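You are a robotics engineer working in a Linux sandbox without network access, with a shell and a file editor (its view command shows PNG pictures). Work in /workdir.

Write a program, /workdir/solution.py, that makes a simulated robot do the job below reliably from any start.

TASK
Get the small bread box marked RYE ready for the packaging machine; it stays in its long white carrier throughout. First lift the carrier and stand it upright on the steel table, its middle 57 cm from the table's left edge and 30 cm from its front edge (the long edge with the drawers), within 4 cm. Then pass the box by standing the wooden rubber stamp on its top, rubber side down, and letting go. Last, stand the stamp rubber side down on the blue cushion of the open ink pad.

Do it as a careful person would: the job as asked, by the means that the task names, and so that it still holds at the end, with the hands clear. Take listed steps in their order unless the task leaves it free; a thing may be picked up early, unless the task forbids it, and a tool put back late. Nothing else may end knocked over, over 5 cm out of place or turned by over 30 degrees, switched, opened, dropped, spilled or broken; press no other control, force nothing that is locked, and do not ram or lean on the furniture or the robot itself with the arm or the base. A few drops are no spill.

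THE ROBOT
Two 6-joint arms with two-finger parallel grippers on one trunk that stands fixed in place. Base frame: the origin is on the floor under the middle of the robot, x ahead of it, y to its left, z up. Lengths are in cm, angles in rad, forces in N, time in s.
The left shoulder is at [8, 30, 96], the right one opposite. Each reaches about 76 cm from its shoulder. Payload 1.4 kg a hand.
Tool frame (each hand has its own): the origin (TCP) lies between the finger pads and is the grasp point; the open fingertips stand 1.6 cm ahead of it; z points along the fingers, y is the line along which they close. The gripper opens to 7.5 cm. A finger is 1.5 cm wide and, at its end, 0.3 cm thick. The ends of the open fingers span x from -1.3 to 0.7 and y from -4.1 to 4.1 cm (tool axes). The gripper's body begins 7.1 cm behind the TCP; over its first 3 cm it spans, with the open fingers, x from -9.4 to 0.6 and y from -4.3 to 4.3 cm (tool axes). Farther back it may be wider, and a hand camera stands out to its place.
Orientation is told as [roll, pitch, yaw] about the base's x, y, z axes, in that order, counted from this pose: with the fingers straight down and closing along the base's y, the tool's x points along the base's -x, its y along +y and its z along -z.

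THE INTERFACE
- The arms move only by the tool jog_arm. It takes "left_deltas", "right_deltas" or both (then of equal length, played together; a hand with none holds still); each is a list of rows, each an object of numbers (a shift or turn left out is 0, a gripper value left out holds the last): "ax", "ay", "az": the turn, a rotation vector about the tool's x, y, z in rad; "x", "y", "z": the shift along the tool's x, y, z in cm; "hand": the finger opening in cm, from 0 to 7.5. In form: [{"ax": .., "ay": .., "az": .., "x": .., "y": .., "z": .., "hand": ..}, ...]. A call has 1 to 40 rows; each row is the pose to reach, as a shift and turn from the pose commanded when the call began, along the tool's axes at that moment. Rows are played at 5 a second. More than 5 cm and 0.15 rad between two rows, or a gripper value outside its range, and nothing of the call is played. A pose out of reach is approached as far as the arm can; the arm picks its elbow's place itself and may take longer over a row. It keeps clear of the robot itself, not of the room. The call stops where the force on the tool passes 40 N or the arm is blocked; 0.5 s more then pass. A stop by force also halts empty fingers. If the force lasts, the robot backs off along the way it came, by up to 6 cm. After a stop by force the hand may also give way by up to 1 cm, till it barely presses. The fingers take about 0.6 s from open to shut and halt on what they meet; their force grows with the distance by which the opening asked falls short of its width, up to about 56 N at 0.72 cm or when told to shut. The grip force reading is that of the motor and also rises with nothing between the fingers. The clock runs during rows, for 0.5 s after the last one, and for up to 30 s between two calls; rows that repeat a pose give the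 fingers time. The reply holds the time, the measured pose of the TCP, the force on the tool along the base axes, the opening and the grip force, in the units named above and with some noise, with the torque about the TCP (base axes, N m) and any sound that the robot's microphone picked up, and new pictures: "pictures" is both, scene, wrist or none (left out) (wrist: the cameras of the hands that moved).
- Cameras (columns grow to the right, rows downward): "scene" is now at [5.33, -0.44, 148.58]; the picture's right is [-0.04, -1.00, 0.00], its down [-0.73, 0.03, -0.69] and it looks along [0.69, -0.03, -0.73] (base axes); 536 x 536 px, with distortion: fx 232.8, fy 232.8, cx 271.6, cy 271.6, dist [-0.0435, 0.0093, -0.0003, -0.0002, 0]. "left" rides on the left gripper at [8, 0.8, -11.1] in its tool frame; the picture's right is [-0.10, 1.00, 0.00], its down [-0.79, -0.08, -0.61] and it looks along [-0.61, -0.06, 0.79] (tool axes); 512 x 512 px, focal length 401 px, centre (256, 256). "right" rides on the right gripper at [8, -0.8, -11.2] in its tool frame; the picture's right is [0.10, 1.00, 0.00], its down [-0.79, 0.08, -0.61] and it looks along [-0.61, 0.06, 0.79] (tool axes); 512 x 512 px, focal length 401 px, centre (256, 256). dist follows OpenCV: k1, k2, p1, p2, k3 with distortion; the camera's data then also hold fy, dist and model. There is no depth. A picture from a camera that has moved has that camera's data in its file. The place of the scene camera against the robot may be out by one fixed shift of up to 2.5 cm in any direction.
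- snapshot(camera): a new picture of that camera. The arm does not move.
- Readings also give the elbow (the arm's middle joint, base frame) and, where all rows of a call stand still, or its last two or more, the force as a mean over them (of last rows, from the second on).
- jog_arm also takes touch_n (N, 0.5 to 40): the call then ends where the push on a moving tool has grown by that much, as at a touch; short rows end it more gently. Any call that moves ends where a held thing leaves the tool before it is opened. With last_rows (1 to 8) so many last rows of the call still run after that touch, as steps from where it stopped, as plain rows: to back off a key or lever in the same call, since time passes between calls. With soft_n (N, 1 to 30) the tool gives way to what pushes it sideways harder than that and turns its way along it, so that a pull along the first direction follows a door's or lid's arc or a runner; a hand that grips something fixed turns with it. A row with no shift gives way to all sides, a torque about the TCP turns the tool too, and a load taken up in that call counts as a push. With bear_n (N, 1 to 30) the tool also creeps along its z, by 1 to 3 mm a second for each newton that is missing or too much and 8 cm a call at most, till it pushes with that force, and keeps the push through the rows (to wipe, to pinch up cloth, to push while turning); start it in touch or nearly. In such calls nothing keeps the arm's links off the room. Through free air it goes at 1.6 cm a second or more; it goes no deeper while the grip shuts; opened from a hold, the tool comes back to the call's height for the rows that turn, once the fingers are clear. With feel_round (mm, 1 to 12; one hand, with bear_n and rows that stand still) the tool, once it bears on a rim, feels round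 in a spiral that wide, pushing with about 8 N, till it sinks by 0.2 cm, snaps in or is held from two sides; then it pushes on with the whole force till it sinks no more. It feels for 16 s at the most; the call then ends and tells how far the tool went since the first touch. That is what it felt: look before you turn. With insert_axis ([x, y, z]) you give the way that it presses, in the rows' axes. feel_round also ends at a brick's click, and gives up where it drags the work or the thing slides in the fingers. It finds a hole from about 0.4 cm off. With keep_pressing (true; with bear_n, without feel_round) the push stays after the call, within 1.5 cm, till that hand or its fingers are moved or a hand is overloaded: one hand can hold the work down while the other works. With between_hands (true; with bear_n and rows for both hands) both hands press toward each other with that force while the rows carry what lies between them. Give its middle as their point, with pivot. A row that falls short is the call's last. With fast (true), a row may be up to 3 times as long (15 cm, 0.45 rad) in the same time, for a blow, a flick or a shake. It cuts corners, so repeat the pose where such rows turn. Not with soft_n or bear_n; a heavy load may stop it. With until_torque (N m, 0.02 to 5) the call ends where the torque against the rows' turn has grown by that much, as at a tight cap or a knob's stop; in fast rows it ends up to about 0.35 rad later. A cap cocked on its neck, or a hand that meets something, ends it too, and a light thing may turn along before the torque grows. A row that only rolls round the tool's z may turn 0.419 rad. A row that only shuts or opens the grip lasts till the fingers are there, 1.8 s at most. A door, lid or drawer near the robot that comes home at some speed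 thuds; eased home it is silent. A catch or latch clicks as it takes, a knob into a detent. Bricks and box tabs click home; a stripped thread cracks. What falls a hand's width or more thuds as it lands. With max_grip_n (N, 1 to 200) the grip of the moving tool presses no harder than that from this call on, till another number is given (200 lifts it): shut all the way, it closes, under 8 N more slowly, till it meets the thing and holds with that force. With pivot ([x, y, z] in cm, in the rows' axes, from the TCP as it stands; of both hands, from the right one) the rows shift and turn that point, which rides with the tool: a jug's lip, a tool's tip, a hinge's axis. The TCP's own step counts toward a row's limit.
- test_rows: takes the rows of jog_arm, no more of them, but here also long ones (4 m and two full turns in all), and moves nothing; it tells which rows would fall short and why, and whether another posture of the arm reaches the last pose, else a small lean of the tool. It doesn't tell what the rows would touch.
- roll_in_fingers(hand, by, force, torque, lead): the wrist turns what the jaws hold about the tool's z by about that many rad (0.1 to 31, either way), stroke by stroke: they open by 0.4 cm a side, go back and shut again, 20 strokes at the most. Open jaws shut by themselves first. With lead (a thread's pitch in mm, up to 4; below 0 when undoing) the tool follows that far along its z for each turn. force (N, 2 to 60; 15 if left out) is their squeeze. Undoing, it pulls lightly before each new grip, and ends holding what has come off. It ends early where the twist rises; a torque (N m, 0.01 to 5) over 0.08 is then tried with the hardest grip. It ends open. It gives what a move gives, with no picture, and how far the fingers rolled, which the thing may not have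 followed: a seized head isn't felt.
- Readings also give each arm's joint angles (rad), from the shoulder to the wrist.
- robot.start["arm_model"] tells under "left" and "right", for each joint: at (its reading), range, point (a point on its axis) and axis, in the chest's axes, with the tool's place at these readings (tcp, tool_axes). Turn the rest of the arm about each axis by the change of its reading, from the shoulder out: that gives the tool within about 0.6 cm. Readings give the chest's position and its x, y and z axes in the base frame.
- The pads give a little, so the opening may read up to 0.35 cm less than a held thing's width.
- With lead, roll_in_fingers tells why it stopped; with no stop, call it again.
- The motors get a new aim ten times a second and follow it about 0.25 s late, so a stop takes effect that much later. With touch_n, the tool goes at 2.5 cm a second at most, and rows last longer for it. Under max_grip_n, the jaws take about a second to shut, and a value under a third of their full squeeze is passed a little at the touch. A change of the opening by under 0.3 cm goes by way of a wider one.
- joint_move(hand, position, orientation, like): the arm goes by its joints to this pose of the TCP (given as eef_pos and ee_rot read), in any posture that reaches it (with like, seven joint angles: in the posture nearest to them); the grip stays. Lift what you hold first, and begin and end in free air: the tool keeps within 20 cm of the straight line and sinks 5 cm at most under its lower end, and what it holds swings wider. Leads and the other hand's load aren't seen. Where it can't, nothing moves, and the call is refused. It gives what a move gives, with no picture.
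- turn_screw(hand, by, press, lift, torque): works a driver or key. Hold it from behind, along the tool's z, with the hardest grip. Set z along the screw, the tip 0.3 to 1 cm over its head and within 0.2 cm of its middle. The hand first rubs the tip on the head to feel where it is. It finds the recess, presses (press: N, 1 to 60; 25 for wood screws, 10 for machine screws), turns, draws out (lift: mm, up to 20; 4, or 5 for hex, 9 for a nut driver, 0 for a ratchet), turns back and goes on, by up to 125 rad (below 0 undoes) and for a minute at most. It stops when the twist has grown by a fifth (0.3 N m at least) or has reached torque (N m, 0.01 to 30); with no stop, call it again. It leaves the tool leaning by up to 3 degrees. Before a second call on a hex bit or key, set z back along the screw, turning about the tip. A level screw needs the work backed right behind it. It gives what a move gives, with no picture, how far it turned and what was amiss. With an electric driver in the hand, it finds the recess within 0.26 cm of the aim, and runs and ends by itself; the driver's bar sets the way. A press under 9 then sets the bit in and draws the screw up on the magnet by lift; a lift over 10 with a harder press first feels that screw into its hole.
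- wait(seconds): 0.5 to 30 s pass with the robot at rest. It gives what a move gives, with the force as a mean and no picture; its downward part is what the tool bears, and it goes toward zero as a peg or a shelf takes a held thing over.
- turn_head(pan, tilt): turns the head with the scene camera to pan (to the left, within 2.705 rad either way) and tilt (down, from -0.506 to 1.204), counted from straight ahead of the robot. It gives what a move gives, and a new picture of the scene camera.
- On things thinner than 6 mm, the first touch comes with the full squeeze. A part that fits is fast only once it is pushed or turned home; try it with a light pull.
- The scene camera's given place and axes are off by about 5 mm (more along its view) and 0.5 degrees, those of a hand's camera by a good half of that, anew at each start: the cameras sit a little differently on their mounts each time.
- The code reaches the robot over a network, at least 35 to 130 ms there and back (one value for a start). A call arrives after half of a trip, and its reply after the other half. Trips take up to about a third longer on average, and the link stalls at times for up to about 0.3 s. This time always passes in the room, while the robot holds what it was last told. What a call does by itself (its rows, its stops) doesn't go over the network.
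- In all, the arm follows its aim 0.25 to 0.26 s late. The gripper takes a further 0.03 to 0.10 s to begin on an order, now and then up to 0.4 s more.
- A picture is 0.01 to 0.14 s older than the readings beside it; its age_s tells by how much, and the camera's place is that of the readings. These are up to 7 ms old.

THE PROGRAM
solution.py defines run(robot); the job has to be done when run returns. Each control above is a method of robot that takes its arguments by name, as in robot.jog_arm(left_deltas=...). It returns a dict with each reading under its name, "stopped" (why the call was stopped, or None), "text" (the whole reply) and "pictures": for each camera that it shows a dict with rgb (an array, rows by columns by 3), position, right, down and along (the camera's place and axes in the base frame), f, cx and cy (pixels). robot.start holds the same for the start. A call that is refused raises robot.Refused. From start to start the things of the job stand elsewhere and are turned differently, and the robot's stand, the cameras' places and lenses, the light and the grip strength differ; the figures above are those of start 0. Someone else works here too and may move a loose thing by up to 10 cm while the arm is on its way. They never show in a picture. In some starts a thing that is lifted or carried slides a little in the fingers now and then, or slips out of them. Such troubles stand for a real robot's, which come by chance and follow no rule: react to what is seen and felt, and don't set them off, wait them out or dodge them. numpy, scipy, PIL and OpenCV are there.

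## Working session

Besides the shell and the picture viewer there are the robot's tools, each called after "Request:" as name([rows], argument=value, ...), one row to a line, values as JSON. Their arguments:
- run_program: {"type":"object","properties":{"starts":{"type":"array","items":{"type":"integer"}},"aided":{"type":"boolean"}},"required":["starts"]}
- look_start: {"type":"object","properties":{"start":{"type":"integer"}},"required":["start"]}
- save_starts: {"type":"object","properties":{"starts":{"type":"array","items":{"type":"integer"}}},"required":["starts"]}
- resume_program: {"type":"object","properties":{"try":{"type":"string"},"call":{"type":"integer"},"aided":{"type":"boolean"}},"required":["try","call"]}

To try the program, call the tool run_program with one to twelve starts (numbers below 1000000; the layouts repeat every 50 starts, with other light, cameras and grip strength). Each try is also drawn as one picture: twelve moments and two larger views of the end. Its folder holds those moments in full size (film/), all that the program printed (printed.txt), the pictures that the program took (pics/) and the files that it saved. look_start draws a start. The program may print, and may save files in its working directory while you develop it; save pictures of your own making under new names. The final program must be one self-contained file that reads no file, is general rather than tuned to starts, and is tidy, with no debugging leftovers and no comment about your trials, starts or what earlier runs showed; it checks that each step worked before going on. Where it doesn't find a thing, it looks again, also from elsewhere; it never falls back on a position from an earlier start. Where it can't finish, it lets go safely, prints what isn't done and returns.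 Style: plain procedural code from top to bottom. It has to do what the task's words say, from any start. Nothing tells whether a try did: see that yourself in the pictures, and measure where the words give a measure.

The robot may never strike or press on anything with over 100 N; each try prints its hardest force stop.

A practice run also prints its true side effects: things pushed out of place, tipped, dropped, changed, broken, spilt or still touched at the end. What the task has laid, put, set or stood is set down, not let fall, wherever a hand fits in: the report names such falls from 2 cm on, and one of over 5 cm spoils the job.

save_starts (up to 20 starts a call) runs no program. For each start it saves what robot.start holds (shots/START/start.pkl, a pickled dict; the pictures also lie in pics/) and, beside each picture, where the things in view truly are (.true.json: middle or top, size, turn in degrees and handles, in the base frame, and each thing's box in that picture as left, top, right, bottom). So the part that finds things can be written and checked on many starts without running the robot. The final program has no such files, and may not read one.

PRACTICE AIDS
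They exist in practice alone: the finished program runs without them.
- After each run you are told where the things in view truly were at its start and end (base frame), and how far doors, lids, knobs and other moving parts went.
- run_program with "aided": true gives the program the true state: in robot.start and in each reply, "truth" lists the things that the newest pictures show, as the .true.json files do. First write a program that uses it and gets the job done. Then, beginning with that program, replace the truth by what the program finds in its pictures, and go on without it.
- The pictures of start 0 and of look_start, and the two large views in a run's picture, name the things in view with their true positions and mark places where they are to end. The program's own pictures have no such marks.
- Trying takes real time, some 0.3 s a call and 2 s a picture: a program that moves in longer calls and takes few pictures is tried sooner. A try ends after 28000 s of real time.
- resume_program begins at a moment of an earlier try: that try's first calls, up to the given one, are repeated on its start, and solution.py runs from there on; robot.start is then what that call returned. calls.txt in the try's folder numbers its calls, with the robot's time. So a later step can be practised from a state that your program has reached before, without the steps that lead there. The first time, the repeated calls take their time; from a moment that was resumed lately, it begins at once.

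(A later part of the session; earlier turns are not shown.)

```bash
cd /workdir/dev; cat p_find.py
```

```text
# ---------------------------------------------------------------- the table, the boxes and the ink pad

def rectangle_outline(half):
    corners = np.array([[-1, -1, 0], [1, -1, 0], [1, 1, 0], [-1, 1, 0]]) * np.r_[half, 0]
    return lambda eye: np.vstack([edge_points(start, end, np.zeros(3), eye, 0.4)
                                  for start, end in zip(corners, np.roll(corners, 1, axis=0))])


def search_level(view, colour, outline_of, places, yaws, count, apart=4.0):
    """The best fits of a level outline at any of these places and yaws, in the head's picture."""
    if not len(places):
        return []
    eye = view["eye"] - places.mean(axis=0)
    scores = np.array([outline_scores(view, colour, outline_of(turn(-yaw) @ eye), places, turn(yaw), 2)
                       for yaw in yaws])
    return [fit_outline(view, outline_of, colour, (places[index], turn(yaws[scores[:, index].argmax()])),
                        [3, 3, 0.01, 0.01, 0.01, 10], (3, 2, 2))
            for index in best_apart(places, scores.max(axis=0), count, apart)]


def table_corner(view):
    """The pose of the table's front left corner, or None."""
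    steel = ramp(view["lightness"] + 2 * view["warmth"] - np.median(view["lightness"]), -1.0, 0.5)

    def edges(eye):
        return np.vstack([edge_points(np.zeros(3), np.array(end), np.array([9.0, -9.0, 0.0]), eye, 1.0)
                          for end in ([45.0, 0.0, 0.0], [0.0, -75.0, 0.0])])

    places = grid(np.array([42.0, 45.0, TABLE_Z]), 0, (24, 0.8), (28, 0.8), (0, 1))
    pose, quality = search_level(view, steel, edges, places, np.arange(-9, 9.1, 1.5), 1)[0]
    return pose if quality > 0.5 else None


def table_places(table, height, step):
    """Points at a height over the part of the table that the arms can work on."""
    return grid(table[0] + table[1] @ [27, -44, height], yaw_of(table), (28, step), (47, step), (0, 1))


def box_silhouette(middle, half, eye, rounding=0.0, spacing=0.3):
    half, parts = half - rounding, []
    for axis, signs in itertools.product(range(3), itertools.product((-1, 1), repeat=2)):
        corner, along = np.insert(signs, axis, 0) * half, np.eye(3)[axis] * half
        facing = np.delete((eye - middle - corner) * corner, axis) > 0
        if facing[0] != facing[1]:
            parts.append(edge_points(middle + corner - along, middle + corner + along, middle, eye, spacing))
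    outline = np.vstack(parts)
    outline[:, :3] += rounding * outline[:, 3:]
    return outline


def loose_boxes(view, table):
    """The poses of the other bread box and the loaf, which the hands must keep off."""
    kraft, half = wood_map(view), np.array([BOX_HALF, BOX_HALF, BOX_TOP / 2 - 0.25])
    places = table_places(table, 0.0, 0.7)
    places = places[sample(cv2.blur(kraft, (21, 27)), project(view, places + UP * half[2])) > 0.6]
    fits = search_level(view, kraft, lambda eye: box_silhouette(UP * half[2], half, eye, spacing=0.8),
                        places, np.arange(-45, 45, 7.5), 5, apart=11.0)
    if DEBUG: print('   boxes', [(f[0][0][:2].round().tolist(), round(f[1], 2)) for f in fits])
    return [pose for pose, quality in fits if quality > 0.5]


def cushion_from_afar(view, table):
    """The pose of the blue cushion's top in the head's picture, or None."""
    blue = ramp(-view["warmth"], 0.2, 0.55)
    places = table_places(table, CUSHION_TOP, 0.5)
    places = places[sample(cv2.blur(blue, (7, 7)), project(view, places)) > 0.7]
    fits = []
    for pose, quality in search_level(view, blue, rectangle_outline(CUSHION_HALF), places, np.arange(0, 180, 7.5), 5):
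        inside = grid(pose[0], yaw_of(pose), (4, 1), (2, 1), (0, 1))
        fits.append((pose, quality * sample(blue, project(view, inside)).mean()))
    if DEBUG: print('   cushion', [round(f[1], 2) for f in fits])
    pose, quality = max(fits, key=lambda fit: fit[1], default=(None, 0))
    return pose if quality > 0.4 else None


def cushion_close(view, guess, reach, stamp=None):
    """The pose of the cushion's top in a hand's picture, or None. The stamp may hide a part of it."""
    blue, rim = ramp(-view["warmth"], 0.12, 0.32), rectangle_outline(CUSHION_HALF)

    def outline_of(eye):
        outline = rim(eye)
        if stamp is None:
            return outline
        points, eye = ((guess[0] + part @ guess[1].T - stamp[0]) @ stamp[1] for part in (outline[:, :3], eye))
        return outline[~(behind_block(points, eye, 0.4) | behind_handle(points, eye, 0.4))]

    places = grid(guess[0], bearing(guess[0] - view["eye"]), (reach, reach / 5), (reach, 0.3), (0.65 * reach, 0.22))
    fits = []
    for yaw, roll in itertools.product((-6, 0, 6), (-4, 0, 4)):
        axes = spin(np.radians(roll) * view["axes"][2]) @ guess[1] @ turn(yaw)
        outline = outline_of(axes.T @ (view["eye"] - guess[0]))
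        if len(outline) < 15:
            return None
        scores = outline_scores(view, blue, outline, places, axes, 4)
        pose, quality = fit_outline(view, outline_of, blue, (places[scores.argmax()], axes), [3, 3, 2, 3, 3, 4])
        pixels, normals = outline_pixels(view, pose, outline)
        pixels, normals = (values[in_picture(view, pixels)] for values in (pixels, normals))
        if quality > 0:
            framed = sample(blue, pixels - 4 * normals) * (sample(view["warmth"], pixels + 5 * normals) < 0.4)
            fits.append((pose, quality * framed.mean()))
    if DEBUG: print('   cushion close', np.round([f[1] for f in fits], 2))
    pose, quality = max(fits, key=lambda fit: fit[1], default=(None, 0))
    return pose if quality > 0.4 else None


# ---------------------------------------------------------------- the carrier

def dark_spots(view, radius):
    """A map of how much darker than a plain ring round it each spot of about this radius is."""
    soft = cv2.GaussianBlur(view["lightness"], (0, 0), radius / 2.5)
    around = np.array([np.roll(soft, np.rint(1.8 * radius * turn(yaw)[:2, 0]).astype(int), axis=(0, 1))
                       for yaw in range(0, 360, 30)])
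    return around.min(axis=0) - soft - 0.3 * np.ptp(around, axis=0)


def bolt_pixels(view, pose):
    return project(view, pose[0][..., None, :] + BOLTS @ pose[1].T)


def carrier_from_afar(view, table, height_spread=0.01):
    """The poses of the carrier and of the lid of the box in it, from the head's picture, or None."""
    kraft = wood_map(view)
    places = table_places(table, BOX_TOP, 0.6)
    places = places[sample(cv2.blur(kraft, (17, 13)), project(view, places)) > 0.6]
    lids = search_level(view, kraft, rectangle_outline([BOX_HALF] * 2), places, np.arange(-45, 45, 5), 4, apart=9.0)
    dots = np.clip(cv2.blur(view["lightness"], (7, 1)) - view["lightness"], -0.05, 0.15)
    dots = np.minimum(dots, cv2.medianBlur(view["lightness"], 5) - view["lightness"])
    best, found = 0.045, None
    for lid, quality in lids:
        lid = lid[0], turn(wrap(yaw_of(lid), 90))
        ring = lid[0] + RING_RADIUS * np.array([turn(yaw)[:, 0] for yaw in range(0, 360, 15)])
        tint = sample(view["tones"], project(view, np.array([ring, lid[0] + 1.5 * (ring - lid[0])]))).mean(axis=1)
        if DEBUG: print('   lid', lid[0].round(1), round(quality, 2), (tint[0] - tint[1]).round(2))
        if quality < 0.4 or (tint[0] - tint[1])[1:].min() < 0.0:
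            continue
        depths = np.arange(-1.5, 1.6, 0.5)[:, None, None] * height_spread
        sight = (lid[0] - view["eye"]) / (lid[0] - view["eye"])[2]
        places = grid(lid[0] - lid[1] @ LID_IN_CARRIER, yaw_of(lid), (1.6, 0.2), (4.0, 0.2), (0, 1))
        places = (places + np.unique(depths.round(1), axis=0) * sight).reshape(-1, 3)
        for axes in (lid[1] @ turn(yaw) for yaw in np.arange(-4, 4.1, 0.8)):
            scores = sample(dots, bolt_pixels(view, (places, axes))).mean(axis=1)
            if scores.max() > best:
                best, found = scores.max(), ((places[scores.argmax()], axes), lid)
    if DEBUG: print('   bolts', best)
    if found is None:
        return None
    pose, lid = found
    window = bolt_pixels(view, pose)[:, None] + grid(np.zeros(3), 0, (1.5, 0.25), (1.5, 0.25), (0, 1))[:, :2]
    weights = np.maximum(sample(dots, window), 0) ** 2
    seen = weights.max(axis=1) > 0.02 ** 2
    centres = (window * weights[..., None]).sum(axis=1)[seen] / weights.sum(axis=1)[seen, None]
    pose = settle_pose(pose, lambda trial: 4 * (bolt_pixels(view, trial)[seen] - centres).ravel(),
                       (np.r_[pose[0][:2], TABLE_Z], pose[1]), [3, 3, height_spread, 0.01, 0.01, 10])
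    return pose, lid


def bolt_heads(view):
    """The centres of all that looks like a bolt's head in a hand's picture."""
    centres = []
    for radius in (5, 7.5, 11):
        spots = dark_spots(view, radius)
        peaks = (spots > 0.15) & (spots >= cv2.dilate(spots, np.ones((15, 15))))
        half = int(1.8 * radius)
        for pixel in np.argwhere(peaks)[:, ::-1]:
            if not in_picture(view, pixel, half) or any(np.linalg.norm(pixel - other) < half for other in centres):
                continue
            patch = view["lightness"][pixel[1] - half:pixel[1] + half + 1, pixel[0] - half:pixel[0] + half + 1]
            dark = patch < 0.6 * np.percentile(patch, 70) + 0.4 * patch.min()
            contours = cv2.findContours(dark.astype(np.uint8), cv2.RETR_EXTERNAL, cv2.CHAIN_APPROX_NONE)[0]
            hull = cv2.moments(cv2.convexHull(max(contours, key=len)))
            if hull["m00"] > 15:
                centres.append(pixel - half + np.array([hull["m10"], hull["m01"]]) / hull["m00"])
    return np.array(centres).reshape(-1, 2)


def carrier_close(view, guess):
    """The carrier's pose from the bolts on its front, in a hand's picture. None unless three are seen."""
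    heads = bolt_heads(view)
    if len(heads) < 3:
        return None
    sights = sight_lines(view, heads)
    sights /= np.hypot(sights[:, :1], sights[:, 1:2])
    best, found = 2.0, None
    for upper, lower in itertools.permutations(range(len(heads)), 2):
        drop = sights[upper] - sights[lower]
        if drop[2] < max(3 * np.hypot(*drop[:2]), 0.05):
            continue
        bolt = view["eye"] + sights[upper] * (BOLTS[0, 2] - BOLTS[1, 2]) / drop[2]
        places = bolt - BOLTS[::2] @ guess[1].T
        column = np.linalg.norm(places - guess[0], axis=1).argmin()
        if np.linalg.norm(places[column] - guess[0]) > 7:
            continue
        pose, matches = (places[column], guess[1]), {2 * column: upper, 2 * column + 1: lower}
        for weight, gate in ((0.3, 50), (0.15, 20), (0.5, 8), (2.0, 3)):
            pose = settle_pose(pose, lambda trial: weight * (bolt_pixels(view, trial)[list(matches)]
                                                             - heads[list(matches.values())]).ravel(),
                               guess, [4, 4, 3, 4, 4, 4])
            gaps = np.linalg.norm(bolt_pixels(view, pose)[:, None] - heads, axis=-1)
            matches = {bolt: gaps[bolt].argmin() for bolt in np.flatnonzero(gaps.min(axis=1) < gate)}
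        merit = np.exp(-0.5 * (gaps.min(axis=1) / 1.5) ** 2).sum() - 0.05 * np.linalg.norm(pose[0] - guess[0])
        if len(matches) >= 3 and merit > best:
            best, found = merit, pose
    if DEBUG: print('   close', len(heads), best)
    return found


def bolt_level(view, expected):
    """How high over the camera a bolt is that lies about at the expected point or lower. None if it isn't seen."""
    sight = expected - view["eye"]
    points = grid(expected - 1.6 * UP, bearing(sight), (0, 1), (1.2, 0.05), (2.9, 0.05))
    pixels = project(view, points)
    merits = sample(dark_spots(view, 0.42 * view["focal"][0] / (sight @ view["axes"][2])), pixels)
    merits *= in_picture(view, pixels)
    if DEBUG: print('   bolt', merits.max())
    if merits.max() < 0.25:
        return None
    tops = points[merits > 0.6 * merits.max(), 2]
    return tops[tops > tops.max() - 1.0].mean() - view["eye"][2]


# ---------------------------------------------------------------- the stamp

def knob_of(stamp):
    return stamp[0] + stamp[1] @ (KNOB_Z * UP)


def lying(stamp):
    return tilt_of(stamp) > 45


def handle_outline(eye):
    heights = np.r_[np.arange(1.95, 7.1, 0.25), np.arange(7.15, 7.75, 0.07)]
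    radii = np.interp(heights, *HANDLE.T)
    slopes = (np.interp(heights + 0.08, *HANDLE.T) - np.interp(heights - 0.08, *HANDLE.T)) / 0.16
    cosines = (radii + slopes * (eye[2] - heights)) / np.hypot(*eye[:2])
    parts = []
    for side in (-1, 1):
        angles = np.arctan2(eye[1], eye[0]) + side * np.arccos(np.clip(cosines, -1, 1))
        outward = np.c_[np.cos(angles), np.sin(angles)]
        parts.append(np.c_[outward * radii[:, None], heights, unit(np.c_[outward, -slopes])][np.abs(cosines) < 1])
    return np.vstack(parts)


def block_outline(eye):
    """The silhouette of the wooden block with its rounded edges, and the rim of the rubber under it."""
    half = np.r_[BLOCK_HALF, (BLOCK_TOP - RUBBER_TOP) / 2]
    wood = box_silhouette(UP * (RUBBER_TOP + half[2]), half, eye, rounding=0.18)
    parts = [wood[(wood[:, 2] > RUBBER_TOP + 0.15) | (eye[2] < 0)]]
    for axis, sign in itertools.product(range(2), (-1, 1)):
        corner, along = np.eye(3)[axis] * sign * RUBBER_HALF[axis], np.eye(3)[1 - axis] * RUBBER_HALF[1 - axis]
        if (eye - corner) @ corner > 0 and eye[2] > 0:
            parts.append(edge_points(corner - along, corner + along, corner + UP, eye))
    return np.vstack(parts)


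def behind_block(points, eye, margin):
    """Which of these points, given in the stamp's frame, its block hides from the eye."""
    sight = points[:, None] + unit(eye - points)[:, None] * np.arange(0.2, 14.0, 0.2)[:, None]
    return (np.abs(sight - UP * BLOCK_TOP / 2) < np.r_[BLOCK_HALF, BLOCK_TOP / 2] + margin).all(axis=2).any(axis=1)


def behind_handle(points, eye, margin):
    sight = points[:, None] + unit(eye - points)[:, None] * np.arange(0.2, 14.0, 0.2)[:, None]
    radii = np.interp(sight[..., 2], *HANDLE.T, left=-9.0, right=-9.0)
    return (np.hypot(sight[..., 0], sight[..., 1]) < radii + margin).any(axis=1)


def stamp_outline(eye):
    handle, block = handle_outline(eye), block_outline(eye)
    return np.vstack([handle[~behind_block(handle[:, :3], eye, 0.0)], block[~behind_handle(block[:, :3], eye, 0.05)]])


def standing_stamp_close(view, guess, reach):
    """The pose of the upright stamp in a hand's picture, within reach of the guess, and the quality of the fit."""
    wood, heading = wood_map(view), bearing(guess - view["eye"])
    places = grid(guess, heading, (reach, 1.0), (reach, 0.2), (3.0, 0.25))
    places = places[(places - view["eye"]) @ view["axes"][2] > 9]
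    scores = outline_scores(view, wood, handle_outline(view["eye"] - guess), places, np.eye(3), 3.5)
    fits = []
    for index in best_apart(places, scores, 3, 2.2):
        pose = fit_outline(view, handle_outline, wood, (places[index], np.eye(3)), [2, 2, 2, 2, 2, 1], (8, 4))[0]
        nearby = grid(pose[0], heading, (0.6, 0.6), (0.1, 0.1), (0.3, 0.15))
        turns = [pose[1] @ turn(yaw) for yaw in range(0, 180, 6)]
        merits = [outline_scores(view, wood, block_outline(axes.T @ (view["eye"] - pose[0])), nearby, axes, 4).max()
                  for axes in turns]
        for choice in best_apart(np.array(turns)[:, :, 0], np.array(merits), 2, 0.3):
            fits.append(fit_outline(view, stamp_outline, wood, (pose[0], turns[choice]), [2, 2, 2, 2, 2, 20]))
    return max(fits, key=lambda fit: fit[1])


def stamp_about(view, guess, reach, twists, spread):
    """The stamp's pose in a hand's picture, and the quality of the fit.

    It is sought within reach of the guess, turned about its knob by each of these rotation vectors.
    """
    wood, knob, starts = wood_map(view), knob_of(guess), []
    step = 0.1 + reach / 22
    nearby = knob + grid(np.zeros(3), 0, (reach, step), (reach, step), (min(reach, 3.0), 4 * step)) @ view["axes"]
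    for twist in twists:
        axes = spin(twist) @ guess[1]
        feet = nearby - axes @ (KNOB_Z * UP)
        outline = stamp_outline(axes.T @ (view["eye"] - knob) + KNOB_Z * UP)[::2]
        scores = outline_scores(view, wood, outline, feet, axes, 4)
        starts.append((scores.max(), (feet[scores.argmax()], axes), np.linalg.norm(twist)))
    starts.sort(key=lambda start: -start[0])
    fits = [(fit_outline(view, stamp_outline, wood, pose, spread), twist) for _, pose, twist in starts[:4]]
    return max(fits, key=lambda fit: fit[0][1] - 0.15 * min(fit[1], 0.4))[0]


def stamp_again(view, last):
    """The stamp's pose when it is about where it last was but may lean more, and the quality of the fit."""
    leans = np.radians([0, -10, 10, -22, 22])[:, None] * view["axes"][0]
    return stamp_about(view, last, 1.7, leans, [1, 1, 1, 3, 3, 4])


def stamp_close(view, guess, reach):
    """The pose of the standing or lying stamp within reach of the guess, and the quality of the fit."""
    if lying(guess):
        span = 180 if reach > 5.5 else 6 * reach
        return stamp_about(view, guess, reach, np.radians(np.arange(-span, span + 1, 9))[:, None] * UP, [2, 2, 2, 6, 6, 8])
    fits = [stamp_again(view, guess), standing_stamp_close(view, guess[0], reach)]
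    return max(fits, key=lambda fit: fit[1] - 0.01 * max(tilt_of(fit[0]) - 8, 0))


def resting_outline(rest):
    """The outline of the stamp as it rests in this way, in a level frame on the table."""
    def outline_of(eye):
        outline = stamp_outline(rest[1].T @ (eye - rest[0]))
        return np.hstack([rest[0] + outline[:, :3] @ rest[1].T, outline[:, 3:] @ rest[1].T])
    return outline_of


def stamp_from_afar(view, table, boxes):
    """The likeliest poses of the stamp on the table, standing or lying, in the head's picture."""
    wood = wood_map(view)
    slim = cv2.morphologyEx(wood, cv2.MORPH_TOPHAT, np.ones((17, 17)))
    places = table_places(table, 0.0, 1.0)
    for box in boxes:
        places = places[np.abs((places - box[0]) @ box[1]).max(axis=1) > BOX_HALF + 1]
    scores = sample(cv2.GaussianBlur(slim * ramp(view["warmth"], 0.3, 0.7), (0, 0), 3), project(view, places + 2 * UP))
    fits = []
    for seed in best_apart(places, scores, 3, 8.0):
        if scores[seed] < 0.2:
            break
        for rest, span in RESTS:
            nearby = grid(places[seed], 0, (4.5, 0.45), (4.5, 0.45), (0, 1))
            pose, quality = search_level(view, wood, resting_outline(rest), nearby, np.arange(0, span, 12), 1)[0]
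            outline = resting_outline(rest)(pose[1].T @ (view["eye"] - pose[0]))
            pixels, normals = outline_pixels(view, pose, outline)
            apart = (sample(wood, pixels - 1.5 * normals) - sample(wood, pixels + 2.5 * normals)).mean()
            fits.append((placed(pose, rest), quality * apart))
    if DEBUG: print('   stamp', [(f[0][0].round().tolist(), round(float(f[1]), 2)) for f in fits])
    return [pose for pose, merit in sorted(fits, key=lambda fit: -fit[1]) if merit > 0.27]
```

```bash
cd /workdir/dev; cat p_move.py p_plan.py
```

```text
# ---------------------------------------------------------------- keeping clear of things

def obstacles(with_stamp=True):
    """What stands in the way, as blocks: a level pose, half widths, and the height of the top."""
    def block(frame, x, y, half, top):
        return (frame[0] + frame[1] @ [x, y, 0.0], frame[1]), np.array(half), TABLE_Z + top

    blocks = [block(box, 0, 0, [BOX_HALF, BOX_HALF], BOX_TOP) for box in scene.get("boxes", [])]
    if "table" in scene:
        blocks.append(block(scene["table"], 50, -100, [50, 100], 0.0))
    if "carrier" in scene:
        blocks.append(block(scene["carrier"], 0, 0, CARRIER_HALF, FRONT_WALL_TOP))
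        blocks.append(block(scene["carrier"], 0, END_WALL_Y["right"], [CARRIER_HALF[0], 0.5], RIGHT_WALL_TOP))
    if "cushion" in scene:
        blocks.append(block(scene["cushion"], 0, 0, PAD_HALF, CUSHION_TOP + 0.2))
    if with_stamp and "stamp" in scene:
        foot, knob = scene["stamp"][0], knob_of(scene["stamp"])
        frame = (foot + knob) / 2, turn(bearing(knob - foot))
        blocks.append(block(frame, 0, 0, [gap((foot,), (knob,)) / 2 + 3, 3], max(knob[2], foot[2]) + 2 - TABLE_Z))
    return blocks


def lift_needed(pose, points, blocks, margin):
    """How far a tool pose must rise for these points of the tool's frame to clear the blocks by a margin."""
    points = pose[0] + points @ pose[1].T
    lift = -np.inf
    for frame, half, top in blocks:
        over = np.all(np.abs((points - frame[0]) @ frame[1][:, :2]) < half + margin, axis=1)
        lift = max(lift, top + margin - points[over, 2].min(initial=np.inf))
    return lift


def hop(hand, start, goal, points, blocks, margin=3.0):
    """Waypoints along the straight line from start to goal, raised just enough to pass over the blocks."""
    line = [between(start, goal, share) for share in np.linspace(0, 1, 25)]
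    droop = 1.0 + max(state["reads_high"][hand], 0.0)
    heights = np.array([pose[0][2] + max(lift_needed(pose, points, blocks, margin) + droop, 0) for pose in line])
    for first, last in itertools.combinations(range(len(line)), 2):
        chord = np.linspace(heights[first], heights[last], last - first + 1)
        heights[first:last + 1] = np.maximum(heights[first:last + 1], chord)
    return [(np.r_[pose[0][:2], height], pose[1]) for pose, height in zip(line, heights)] + [goal]


# ---------------------------------------------------------------- moving

def measured(hand):
    reading = state["reading"]
    return np.array(reading[hand + "_eef_pos"]), from_readings(reading[hand + "_ee_rot"])


def opening(hand):
    return state["reading"][hand + "_gripper_width"]


def paced(paths, step):
    """Poses for the rows along the hands' paths from where they are commanded now, easing in and out."""
    fine, lengths = {}, []
    for hand, path in paths.items():
        path, shares = [state["aim"][hand]] + path, np.linspace(0, 1, 2 + 12 // len(path))[1:]
        path = fine[hand] = path[:1] + [in_reach(hand, between(*ends, share))
                                        for ends in zip(path, path[1:]) for share in shares]
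        elbow = 8.0 * np.sqrt([max(spare_reach(hand, pose), 0.0) for pose in path])
        lengths += [np.abs(np.diff(elbow)) + 1e-6, [np.linalg.norm(b[0] - a[0]) for a, b in zip(path, path[1:])],
                    [32 * Rotation.from_matrix(b[1] @ a[1].T).magnitude() for a, b in zip(path, path[1:])]]
    marks = np.r_[0, np.cumsum(np.max(lengths, axis=0))]
    speeds = np.r_[0.5, np.ones(int(marks[-1] / step)), 0.6, 0.25] if marks[-1] > 0.1 else np.ones(1)
    stops = np.interp(marks[-1] * np.cumsum(speeds) / speeds.sum(), marks, np.arange(len(marks)))
    legs = np.minimum(stops.astype(int), len(marks) - 2)
    return {hand: [between(path[leg], path[leg + 1], stop - leg) for leg, stop in zip(legs, stops)]
            for hand, path in fine.items()}


def follow(paths, step=3.0, width=None, hold=0, **options):
    """Command the hands along lists of poses. False if a call was cut short."""
    aim, grip = state["aim"], {} if width is None else {"hand": width}
    paths = {hand: path + path[-1:] * hold for hand, path in paced(paths, step).items()}
    for first in range(0, max(map(len, paths.values())), 40):
        for hand, path in paths.items():
            rows = [relative(aim[hand], pose) for pose in path[first:first + 40]]
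            rows = [[*shift.tolist(), *Rotation.from_matrix(axes).as_rotvec().tolist()] for shift, axes in rows]
            options[hand + "_deltas"] = [dict(zip(("x", "y", "z", "ax", "ay", "az"), row), **grip) for row in rows]
        reading = state["reading"] = state["robot"].jog_arm(**options)
        if reading["stopped"] or "out of reach" in reading["text"]:
            aim.update({hand: measured(hand) for hand in paths})
            return False
        aim.update({hand: path[first:first + 40][-1] for hand, path in paths.items()})
    return True


def send(goals, **options):
    return follow({hand: [goal] for hand, goal in goals.items()}, **options)


def settle(goals, within):
    """Make up for what the soft joints fall short of their goals in free air."""
    for _ in range(3):
        errors = {hand: goal[0] - measured(hand)[0] for hand, goal in goals.items()}
        errors = {hand: error for hand, error in errors.items() if np.linalg.norm(error) > within}
        if not errors:
            break
        if any(np.linalg.norm(state["aim"][hand][0] - measured(hand)[0]) > 2.5 for hand in errors):
            return False
        if not send({hand: shifted(state["aim"][hand], 0.8 * error) for hand, error in errors.items()}, step=1.5):
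            return False
    return True


def travel(goals):
    """Take empty hands to their goals, over whatever is in the way."""
    return any(follow({hand: hop(hand, state["aim"][hand], goal, HAND_POINTS, obstacles(), margin)
                       for hand, goal in goals.items()}, step=4.0) for margin in (3.0, 6.0))


def set_jaws(hands, width, **options):
    return send({hand: state["aim"][hand] for hand in hands}, width=width, hold=3, **options)


def let_go(hands):
    """Stop pushing on what is held, and open the jaws. A free hand rests where it is commanded to."""
    send({hand: measured(hand) for hand in hands}, step=1.5)
    set_jaws(hands, OPEN)
    state["aim"].update({hand: measured(hand) for hand in hands})


def park(hands=HANDS):
    """Take the hands up and aside, out of the head's view of the table."""
    goals = {hand: (np.array([28.0, 48.0 * side, 110.0]), attitude(35, 25 * side))
             for hand, side in zip(HANDS, (1, -1)) if hand in hands}
    goals = {hand: goal for hand, goal in goals.items() if np.linalg.norm(goal[0] - measured(hand)[0]) > 4}
    if goals:
        travel(goals)


# ---------------------------------------------------------------- looking

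def look(camera):
    view = prepared(state["robot"].snapshot(camera=camera)["pictures"][camera])
    if camera == "scene":
        view["eye"] -= state["head_shift"]
    return view


def correct_head(shift):
    """Take a further shift off the place of the head's camera, and off all that it has seen."""
    state["head_shift"] = state["head_shift"] + shift
    for name, known in scene.items():
        scene[name] = [shifted(box, -shift) for box in known] if name == "boxes" else shifted(known, -shift)


def levelled(hand, pose):
    """A level thing's pose as a hand saw it, freed of the tilt by which that hand's readings are off."""
    error, tcp = spin(np.cross(pose[1][:, 2], UP)), measured(hand)[0]
    return tcp + error @ (pose[0] - tcp), turn(yaw_of((None, error @ pose[1])))


def note_things(view):
    """Enter what this picture of the head shows into the scene."""
    if "table" not in scene:
        table = table_corner(view)
        found = table and carrier_from_afar(view, table, height_spread=2.0)
        if not found:
            return {}
        correct_head(UP * (found[0][0][2] - TABLE_Z))
        view["eye"] -= state["head_shift"]
        scene["table"] = table_corner(view) or table
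    seen = dict(zip(("carrier", "lid"), carrier_from_afar(view, scene["table"]) or ()))
    seen["cushion"] = cushion_from_afar(view, scene["table"])
    if "lid" in seen:
        seen["boxes"] = [box for box in loose_boxes(view, scene["table"]) if gap(box, seen["lid"]) > 9]
        seen["stamp"] = next(iter(stamp_from_afar(view, scene["table"], seen["boxes"] + [seen["lid"]])), None)
    return {name: pose for name, pose in seen.items() if pose is not None}


def survey(*needed):
    """Look the table over with the hands aside, in further directions till all that is needed has been seen."""
    park()
    seen = {}
    for pan, tilt in HEAD_VIEWS:
        state["reading"] = state["robot"].turn_head(pan=pan, tilt=tilt)
        view = prepared(state["reading"]["pictures"]["scene"])
        view["eye"] -= state["head_shift"]
        seen = {**note_things(view), **seen}
        if all(name in seen for name in needed):
            break
    if "stamp" not in needed and "stamp" in scene and scene["stamp"][0][2] > TABLE_Z + 5:
        seen.pop("stamp", None)
    scene.update(seen)
    trace("survey", seen)
    return all(name in seen for name in needed)


# ---------------------------------------------------------------- carrying the carrier

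def carrier_goal():
    return scene["table"][0] + scene["table"][1] @ [GOAL_FROM_FRONT, -GOAL_FROM_LEFT, 0.0]


def wall_grip(hand, dip):
    """A pinch on an end wall, in the carrier's frame, with the inner finger just over the front wall."""
    depth = np.interp(dip, (15, 35), (2.9, 4.2)) if hand == "left" else 4.0
    slope = np.radians(dip)
    z = FRONT_WALL_TOP + (0.0 if hand == "left" else 0.4) - depth * np.tan(slope) + 0.65 / np.cos(slope)
    return np.array([FRONT_WALL_BACK + depth, END_WALL_Y[hand], z]), attitude(dip, 0)


def plan_carry():
    """The pose to stand the carrier in and the grips to hold it by, which keep both arms within reach."""
    goal = carrier_goal()
    nearer = unit((SWIVEL["left"] - goal) * [1, 1, 0])
    others = [block for block in obstacles() if block[2] > TABLE_Z and gap(block[0], scene["carrier"]) > 19]
    rim = rectangle_outline(CARRIER_HALF)(UP)[::4, :3]
    plans = []
    for short, yaw in itertools.product(np.arange(0, 3.5, 0.4), range(-4, 17, 4)):
        end = goal + short * nearer, scene["table"][1] @ turn(yaw)
        cost = 0.4 * short ** 2 + 0.04 * abs(yaw) + sum(2.0 * (lift_needed(end, rim, others, m) > 0) for m in (0.5, 1.5))
        grips = {}
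        for hand, dips, weight in (("left", (35, 30, 25, 20, 15), 0.04), ("right", (30, 20, 10), 0.015)):
            costs = [weight * (dips[0] - dip) + min(strain(hand, placed(end, wall_grip(hand, dip))), 99)
                     for dip in dips]
            cost, grips[hand] = cost + min(costs), wall_grip(hand, dips[np.argmin(costs)])
        plans.append((cost, end, grips))
    return min(plans, key=lambda plan: plan[0])[1:]


def carrier_by_hands():
    """Bring both hands before the carrier and measure it against each. None if it isn't found."""
    for back, height in ((14.0, 15.0), (17.0, 15.5), (15.0, 17.0)):
        carrier = scene["carrier"]
        travel({hand: placed(carrier, (np.array([-back, y, height]), attitude(43, 0)))
                for hand, y in zip(HANDS, (13.0, -12.5))})
        scene.update(zip(("carrier", "lid"), carrier_from_afar(look("scene"), scene["table"]) or ()))
        if gap(carrier, scene["carrier"]) < 2:
            seen = {hand: carrier_close(look(hand), scene["carrier"]) for hand in HANDS}
            if all(seen.values()) and gap(*seen.values()) < 7:
                seen = {hand: (levelled(hand, pose)[0], pose[1]) for hand, pose in seen.items()}
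                state["reads_high"] = {hand: pose[0][2] - TABLE_Z for hand, pose in seen.items()}
                correct_head((scene["carrier"][0] - between(*seen.values(), 0.5)[0]) * [1, 1, 0])
                return seen
    return None


def pinch_walls(seen, grips):
    """Take hold of both end walls of the carrier as each hand has seen it."""
    above = {}
    for hand, grip in grips.items():
        level = seen[hand][0], turn(yaw_of(seen[hand]))
        above[hand] = placed(level, shifted(grip, 3.0 * UP))[0], between(level, seen[hand], 0.8)[1] @ grip[1]
    if not (follow({hand: [backed_off((pose[0], state["aim"][hand][1]), 12.0, 3.5), backed_off(pose, 4.0, 2.8), pose]
                    for hand, pose in above.items()}, step=2.5) and settle(above, 0.5)):
        return False
    send({hand: shifted(state["aim"][hand], -3.7 * UP) for hand in HANDS}, step=1.0)
    set_jaws(HANDS, 0.0, max_grip_n=200)
    return all(0.4 < opening(hand) < 1.3 for hand in HANDS)


def within_reach(frame, grips):
    """The frame, drawn toward the robot as far as the arms need in order to hold it."""
    nearer = unit((SWIVEL["left"] - frame[0]) * [1, 1, 0])
    for short in np.arange(0, 12, 0.2):
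        trial = shifted(frame, nearer * short)
        if all(spare_reach(hand, placed(trial, grip)) > 0.15 for hand, grip in grips.items()):
            break
    return trial


def wall_level(hand, grip):
    """How high the nearest bolt lies in the hand's picture, in cm: it sinks as the wall slides in the fingers."""
    if opening(hand) < 0.4:
        return None
    view, tool = look(hand), measured(hand)
    view.update(eye=placed(grip, relative(tool, (view["eye"], tool[1])))[0], axes=view["axes"] @ tool[1] @ grip[1].T)
    return bolt_level(view, BOLTS[0 if hand == "left" else 6])


def lift_and_stand(end, grips):
    """Carry the pinched carrier low over the table and stand it down. False if it slid in a hand on the way."""
    start = scene["carrier"]
    held = {hand: relative(start, measured(hand)) for hand in HANDS}
    levels = {hand: wall_level(hand, grips[hand]) for hand in HANDS}
    legs = int(gap(start, end) / 4.5) + 1
    way = [shifted(between(start, end, leg / legs), CARRY_HEIGHT * UP) for leg in range(legs + 1)]
    trim, slid = dict.fromkeys(HANDS, 0.0), dict.fromkeys(HANDS, 0.0)
    for frame in [shifted(start, 2.0 * UP)] + way + [shifted(end, 1.8 * UP)]:
        frame = within_reach(frame, held)
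        goals = {hand: shifted(placed(frame, held[hand]), slid[hand] * UP) for hand in HANDS}
        send({hand: shifted(against_sag(hand, goal, LOAD_PER_HAND), trim[hand] * UP) for hand, goal in goals.items()},
             step=1.8)
        for hand, goal in goals.items():
            trim[hand] = np.clip(trim[hand] + 0.4 * (goal[0][2] - measured(hand)[0][2]), -1.5, 2.0)
            level = wall_level(hand, grips[hand])
            if opening(hand) < 0.4 or levels[hand] is not None:
                slid[hand] = CARRY_HEIGHT if level is None else max(levels[hand] - level, 0.0)
        trace("carry", (levels, slid))
        if max(slid.values()) > 1.2:
            break
    scene["carrier"] = np.r_[frame[0][:2], TABLE_Z], frame[1]
    for _ in range(2):
        floors = {hand: TABLE_Z + held[hand][0][2] + slid[hand] for hand in HANDS if opening(hand) > 0.4}
        if any(measured(hand)[0][2] > floor + 0.5 for hand, floor in floors.items()):
            send({hand: (np.r_[measured(hand)[0][:2], floor - 0.5], measured(hand)[1])
                  for hand, floor in floors.items()}, step=0.8)
    return max(slid.values()) <= 1.2


def release_walls():
    let_go(HANDS)
    follow({hand: [backed_off(measured(hand), 2.0, 4.5), backed_off(measured(hand), 12.0, 7.0)] for hand in HANDS},
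           step=2.0)


def place_carrier():
    """The first step. True once the carrier has been lifted and stands in its place."""
    lifted = False
    for attempt in range(10):
        seen = carrier_by_hands()
        trace("carrier by hands", seen)
        end, grips = plan_carry()
        trace("carry plan", (end, grips))
        carried = False
        if seen:
            if pinch_walls(seen, grips):
                lifted, carried = True, lift_and_stand(end, grips)
            release_walls()
        if not survey("carrier"):
            return False
        allowed = min(max(gap(end, (carrier_goal(),)) + 0.8, 2.4) + 0.15 * attempt, 3.7)
        if lifted and (carried or attempt > 4) and gap(scene["carrier"], (carrier_goal(),)) < allowed:
            return True
    return False


# ---------------------------------------------------------------- planning the stamp's wa


def on_knob(knob, axes):
    return knob - axes @ KNOB_IN_TOOL, axes


def stance_costs(hand, foot, blocks):
    """For each dip and heading, the cost of holding the stamp with this hand while it stands at this place."""
    costs = np.full((len(DIPS), len(HEADINGS)), np.inf)
    for (row, dip), (column, heading) in itertools.product(enumerate(DIPS), enumerate(HEADINGS)):
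        askew = heading - bearing(foot - SWIVEL[hand])
        if abs(askew) > 48:
            continue
        pose = on_knob(foot + KNOB_Z * UP, attitude(dip, heading))
        cost = strain(hand, shifted(pose, 2.0 * UP)) + 0.0006 * askew ** 2 + 0.003 * (dip - 38) ** 2
        if np.isfinite(cost):
            poses = pose, backed_off(pose, 4.0, 0.5), backed_off(pose, 8.0, 2.5)
            for margin, penalty in ((3.0, 0.5), (2.0, 1.5), (1.0, np.inf)):
                if all(lift_needed(each, HAND_POINTS, blocks, margin) <= 0 for each in poses):
                    break
                cost += penalty
            costs[row, column] = cost
    return costs


def free_spots(blocks):
    """Places near the table's front where the stamp can be stood down on its way."""
    table = scene["table"]
    spots = [table[0] + table[1] @ [x, -y, 0.0] for x in (6.0, 12.0) for y in np.arange(20.0, 70.0, 9.0)]
    raised = [block for block in blocks if block[2] > TABLE_Z]
    return [spot for spot in spots if lift_needed((spot, np.eye(3)), np.zeros((1, 3)), raised, 6.0) < 0]


def plan_stamp(passed):
    """The first pick and place of the cheapest way to the box's lid, unless it is passed, and on to the cushion.

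    The knob is round, so each move may turn the stamp; in the end it has to lie along the cushion.
    """
    stamp, lid, cushion = scene["stamp"], scene["lid"], scene.get("cushion")
    blocks = obstacles(with_stamp=False)
    places = [("here", stamp[0], 0.0)] + [("table", spot, 0.0) for spot in free_spots(blocks)]
    if not passed:
        places += [("lid", lid[0], 0.0)] + [("lid", lid[0] + off * unit((SWIVEL[hand] - lid[0]) * [1, 1, 0]), off ** 2 / 4)
                                            for hand in HANDS for off in (1.4, 2.7)]
    if cushion:
        places.append(("cushion", cushion[0], 0.0))
    kinds = np.array([kind for kind, _, _ in places])
    stances = np.array([[stance_costs(hand, foot, blocks) for _, foot, _ in places] for hand in HANDS])
    turns = np.rint((HEADINGS - HEADINGS[:, None]) / 10).astype(int) % 18
    # moves[hand, from, to, dip, heading at the pick, heading at the place]
    moves = stances[:, :, None, :, :, None] + stances[:, None, :, :, None, :] + 3.0
    moves += np.array([extra for _, _, extra in places])[:, None, None, None]
    moves[:, :, 0] = np.inf
    by_turn = np.stack([moves[..., turns == k].min(axis=(0, 3, 4), initial=np.inf) for k in range(18)], axis=-1)
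    onward = (np.arange(18)[:, None] + np.arange(18)) % 18

    def costs_on(arrived, through):
        """For each place and turn so far, the cost still to come for a stamp that has just been stood there."""
        costs = arrived
        for _ in range(3):
            leaving = (by_turn[:, :, None] + costs[:, onward]).min(axis=(1, 3))
            costs = np.where(np.isin(kinds, through)[:, None], leaving, arrived)
        return costs, leaving

    to_come = np.full((len(places), 18), np.inf)
    if cushion:
        askew = np.abs(wrap(yaw_of(stamp) + 10 * np.arange(18) - yaw_of(cushion)))
        to_come[-1] = np.where(askew < 11, 0.1 * askew, np.inf)
    to_come, leaving = costs_on(to_come, ["table"])
    if not passed:
        yaws = np.radians(yaw_of(stamp) + 10 * np.arange(18) - yaw_of(lid))
        depths = RUBBER_HALF @ np.abs([np.cos(yaws), np.sin(yaws)])
        fronts = np.array([gap((foot,), lid) for _, foot, _ in places])[:, None] + depths
        on_lid = np.minimum(leaving, 100.0) + np.maximum(fronts - BOX_HALF + 2.2, 0.0) ** 2
        to_come = costs_on(np.where((kinds == "lid")[:, None], on_lid, np.inf), ["table"])[0]
    first = moves[:, 0] + to_come[:, turns][:, None]
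    if not np.isfinite(first.min()):
        return None
    hand, place, dip, pick, put = np.unravel_index(first.argmin(), first.shape)
    trace("stamp plan", (HANDS[hand], places[place][0], places[place][1], DIPS[dip], HEADINGS[pick], HEADINGS[put], first.min()))
    return HANDS[hand], *places[place][:2], DIPS[dip], HEADINGS[pick], HEADINGS[put]
```

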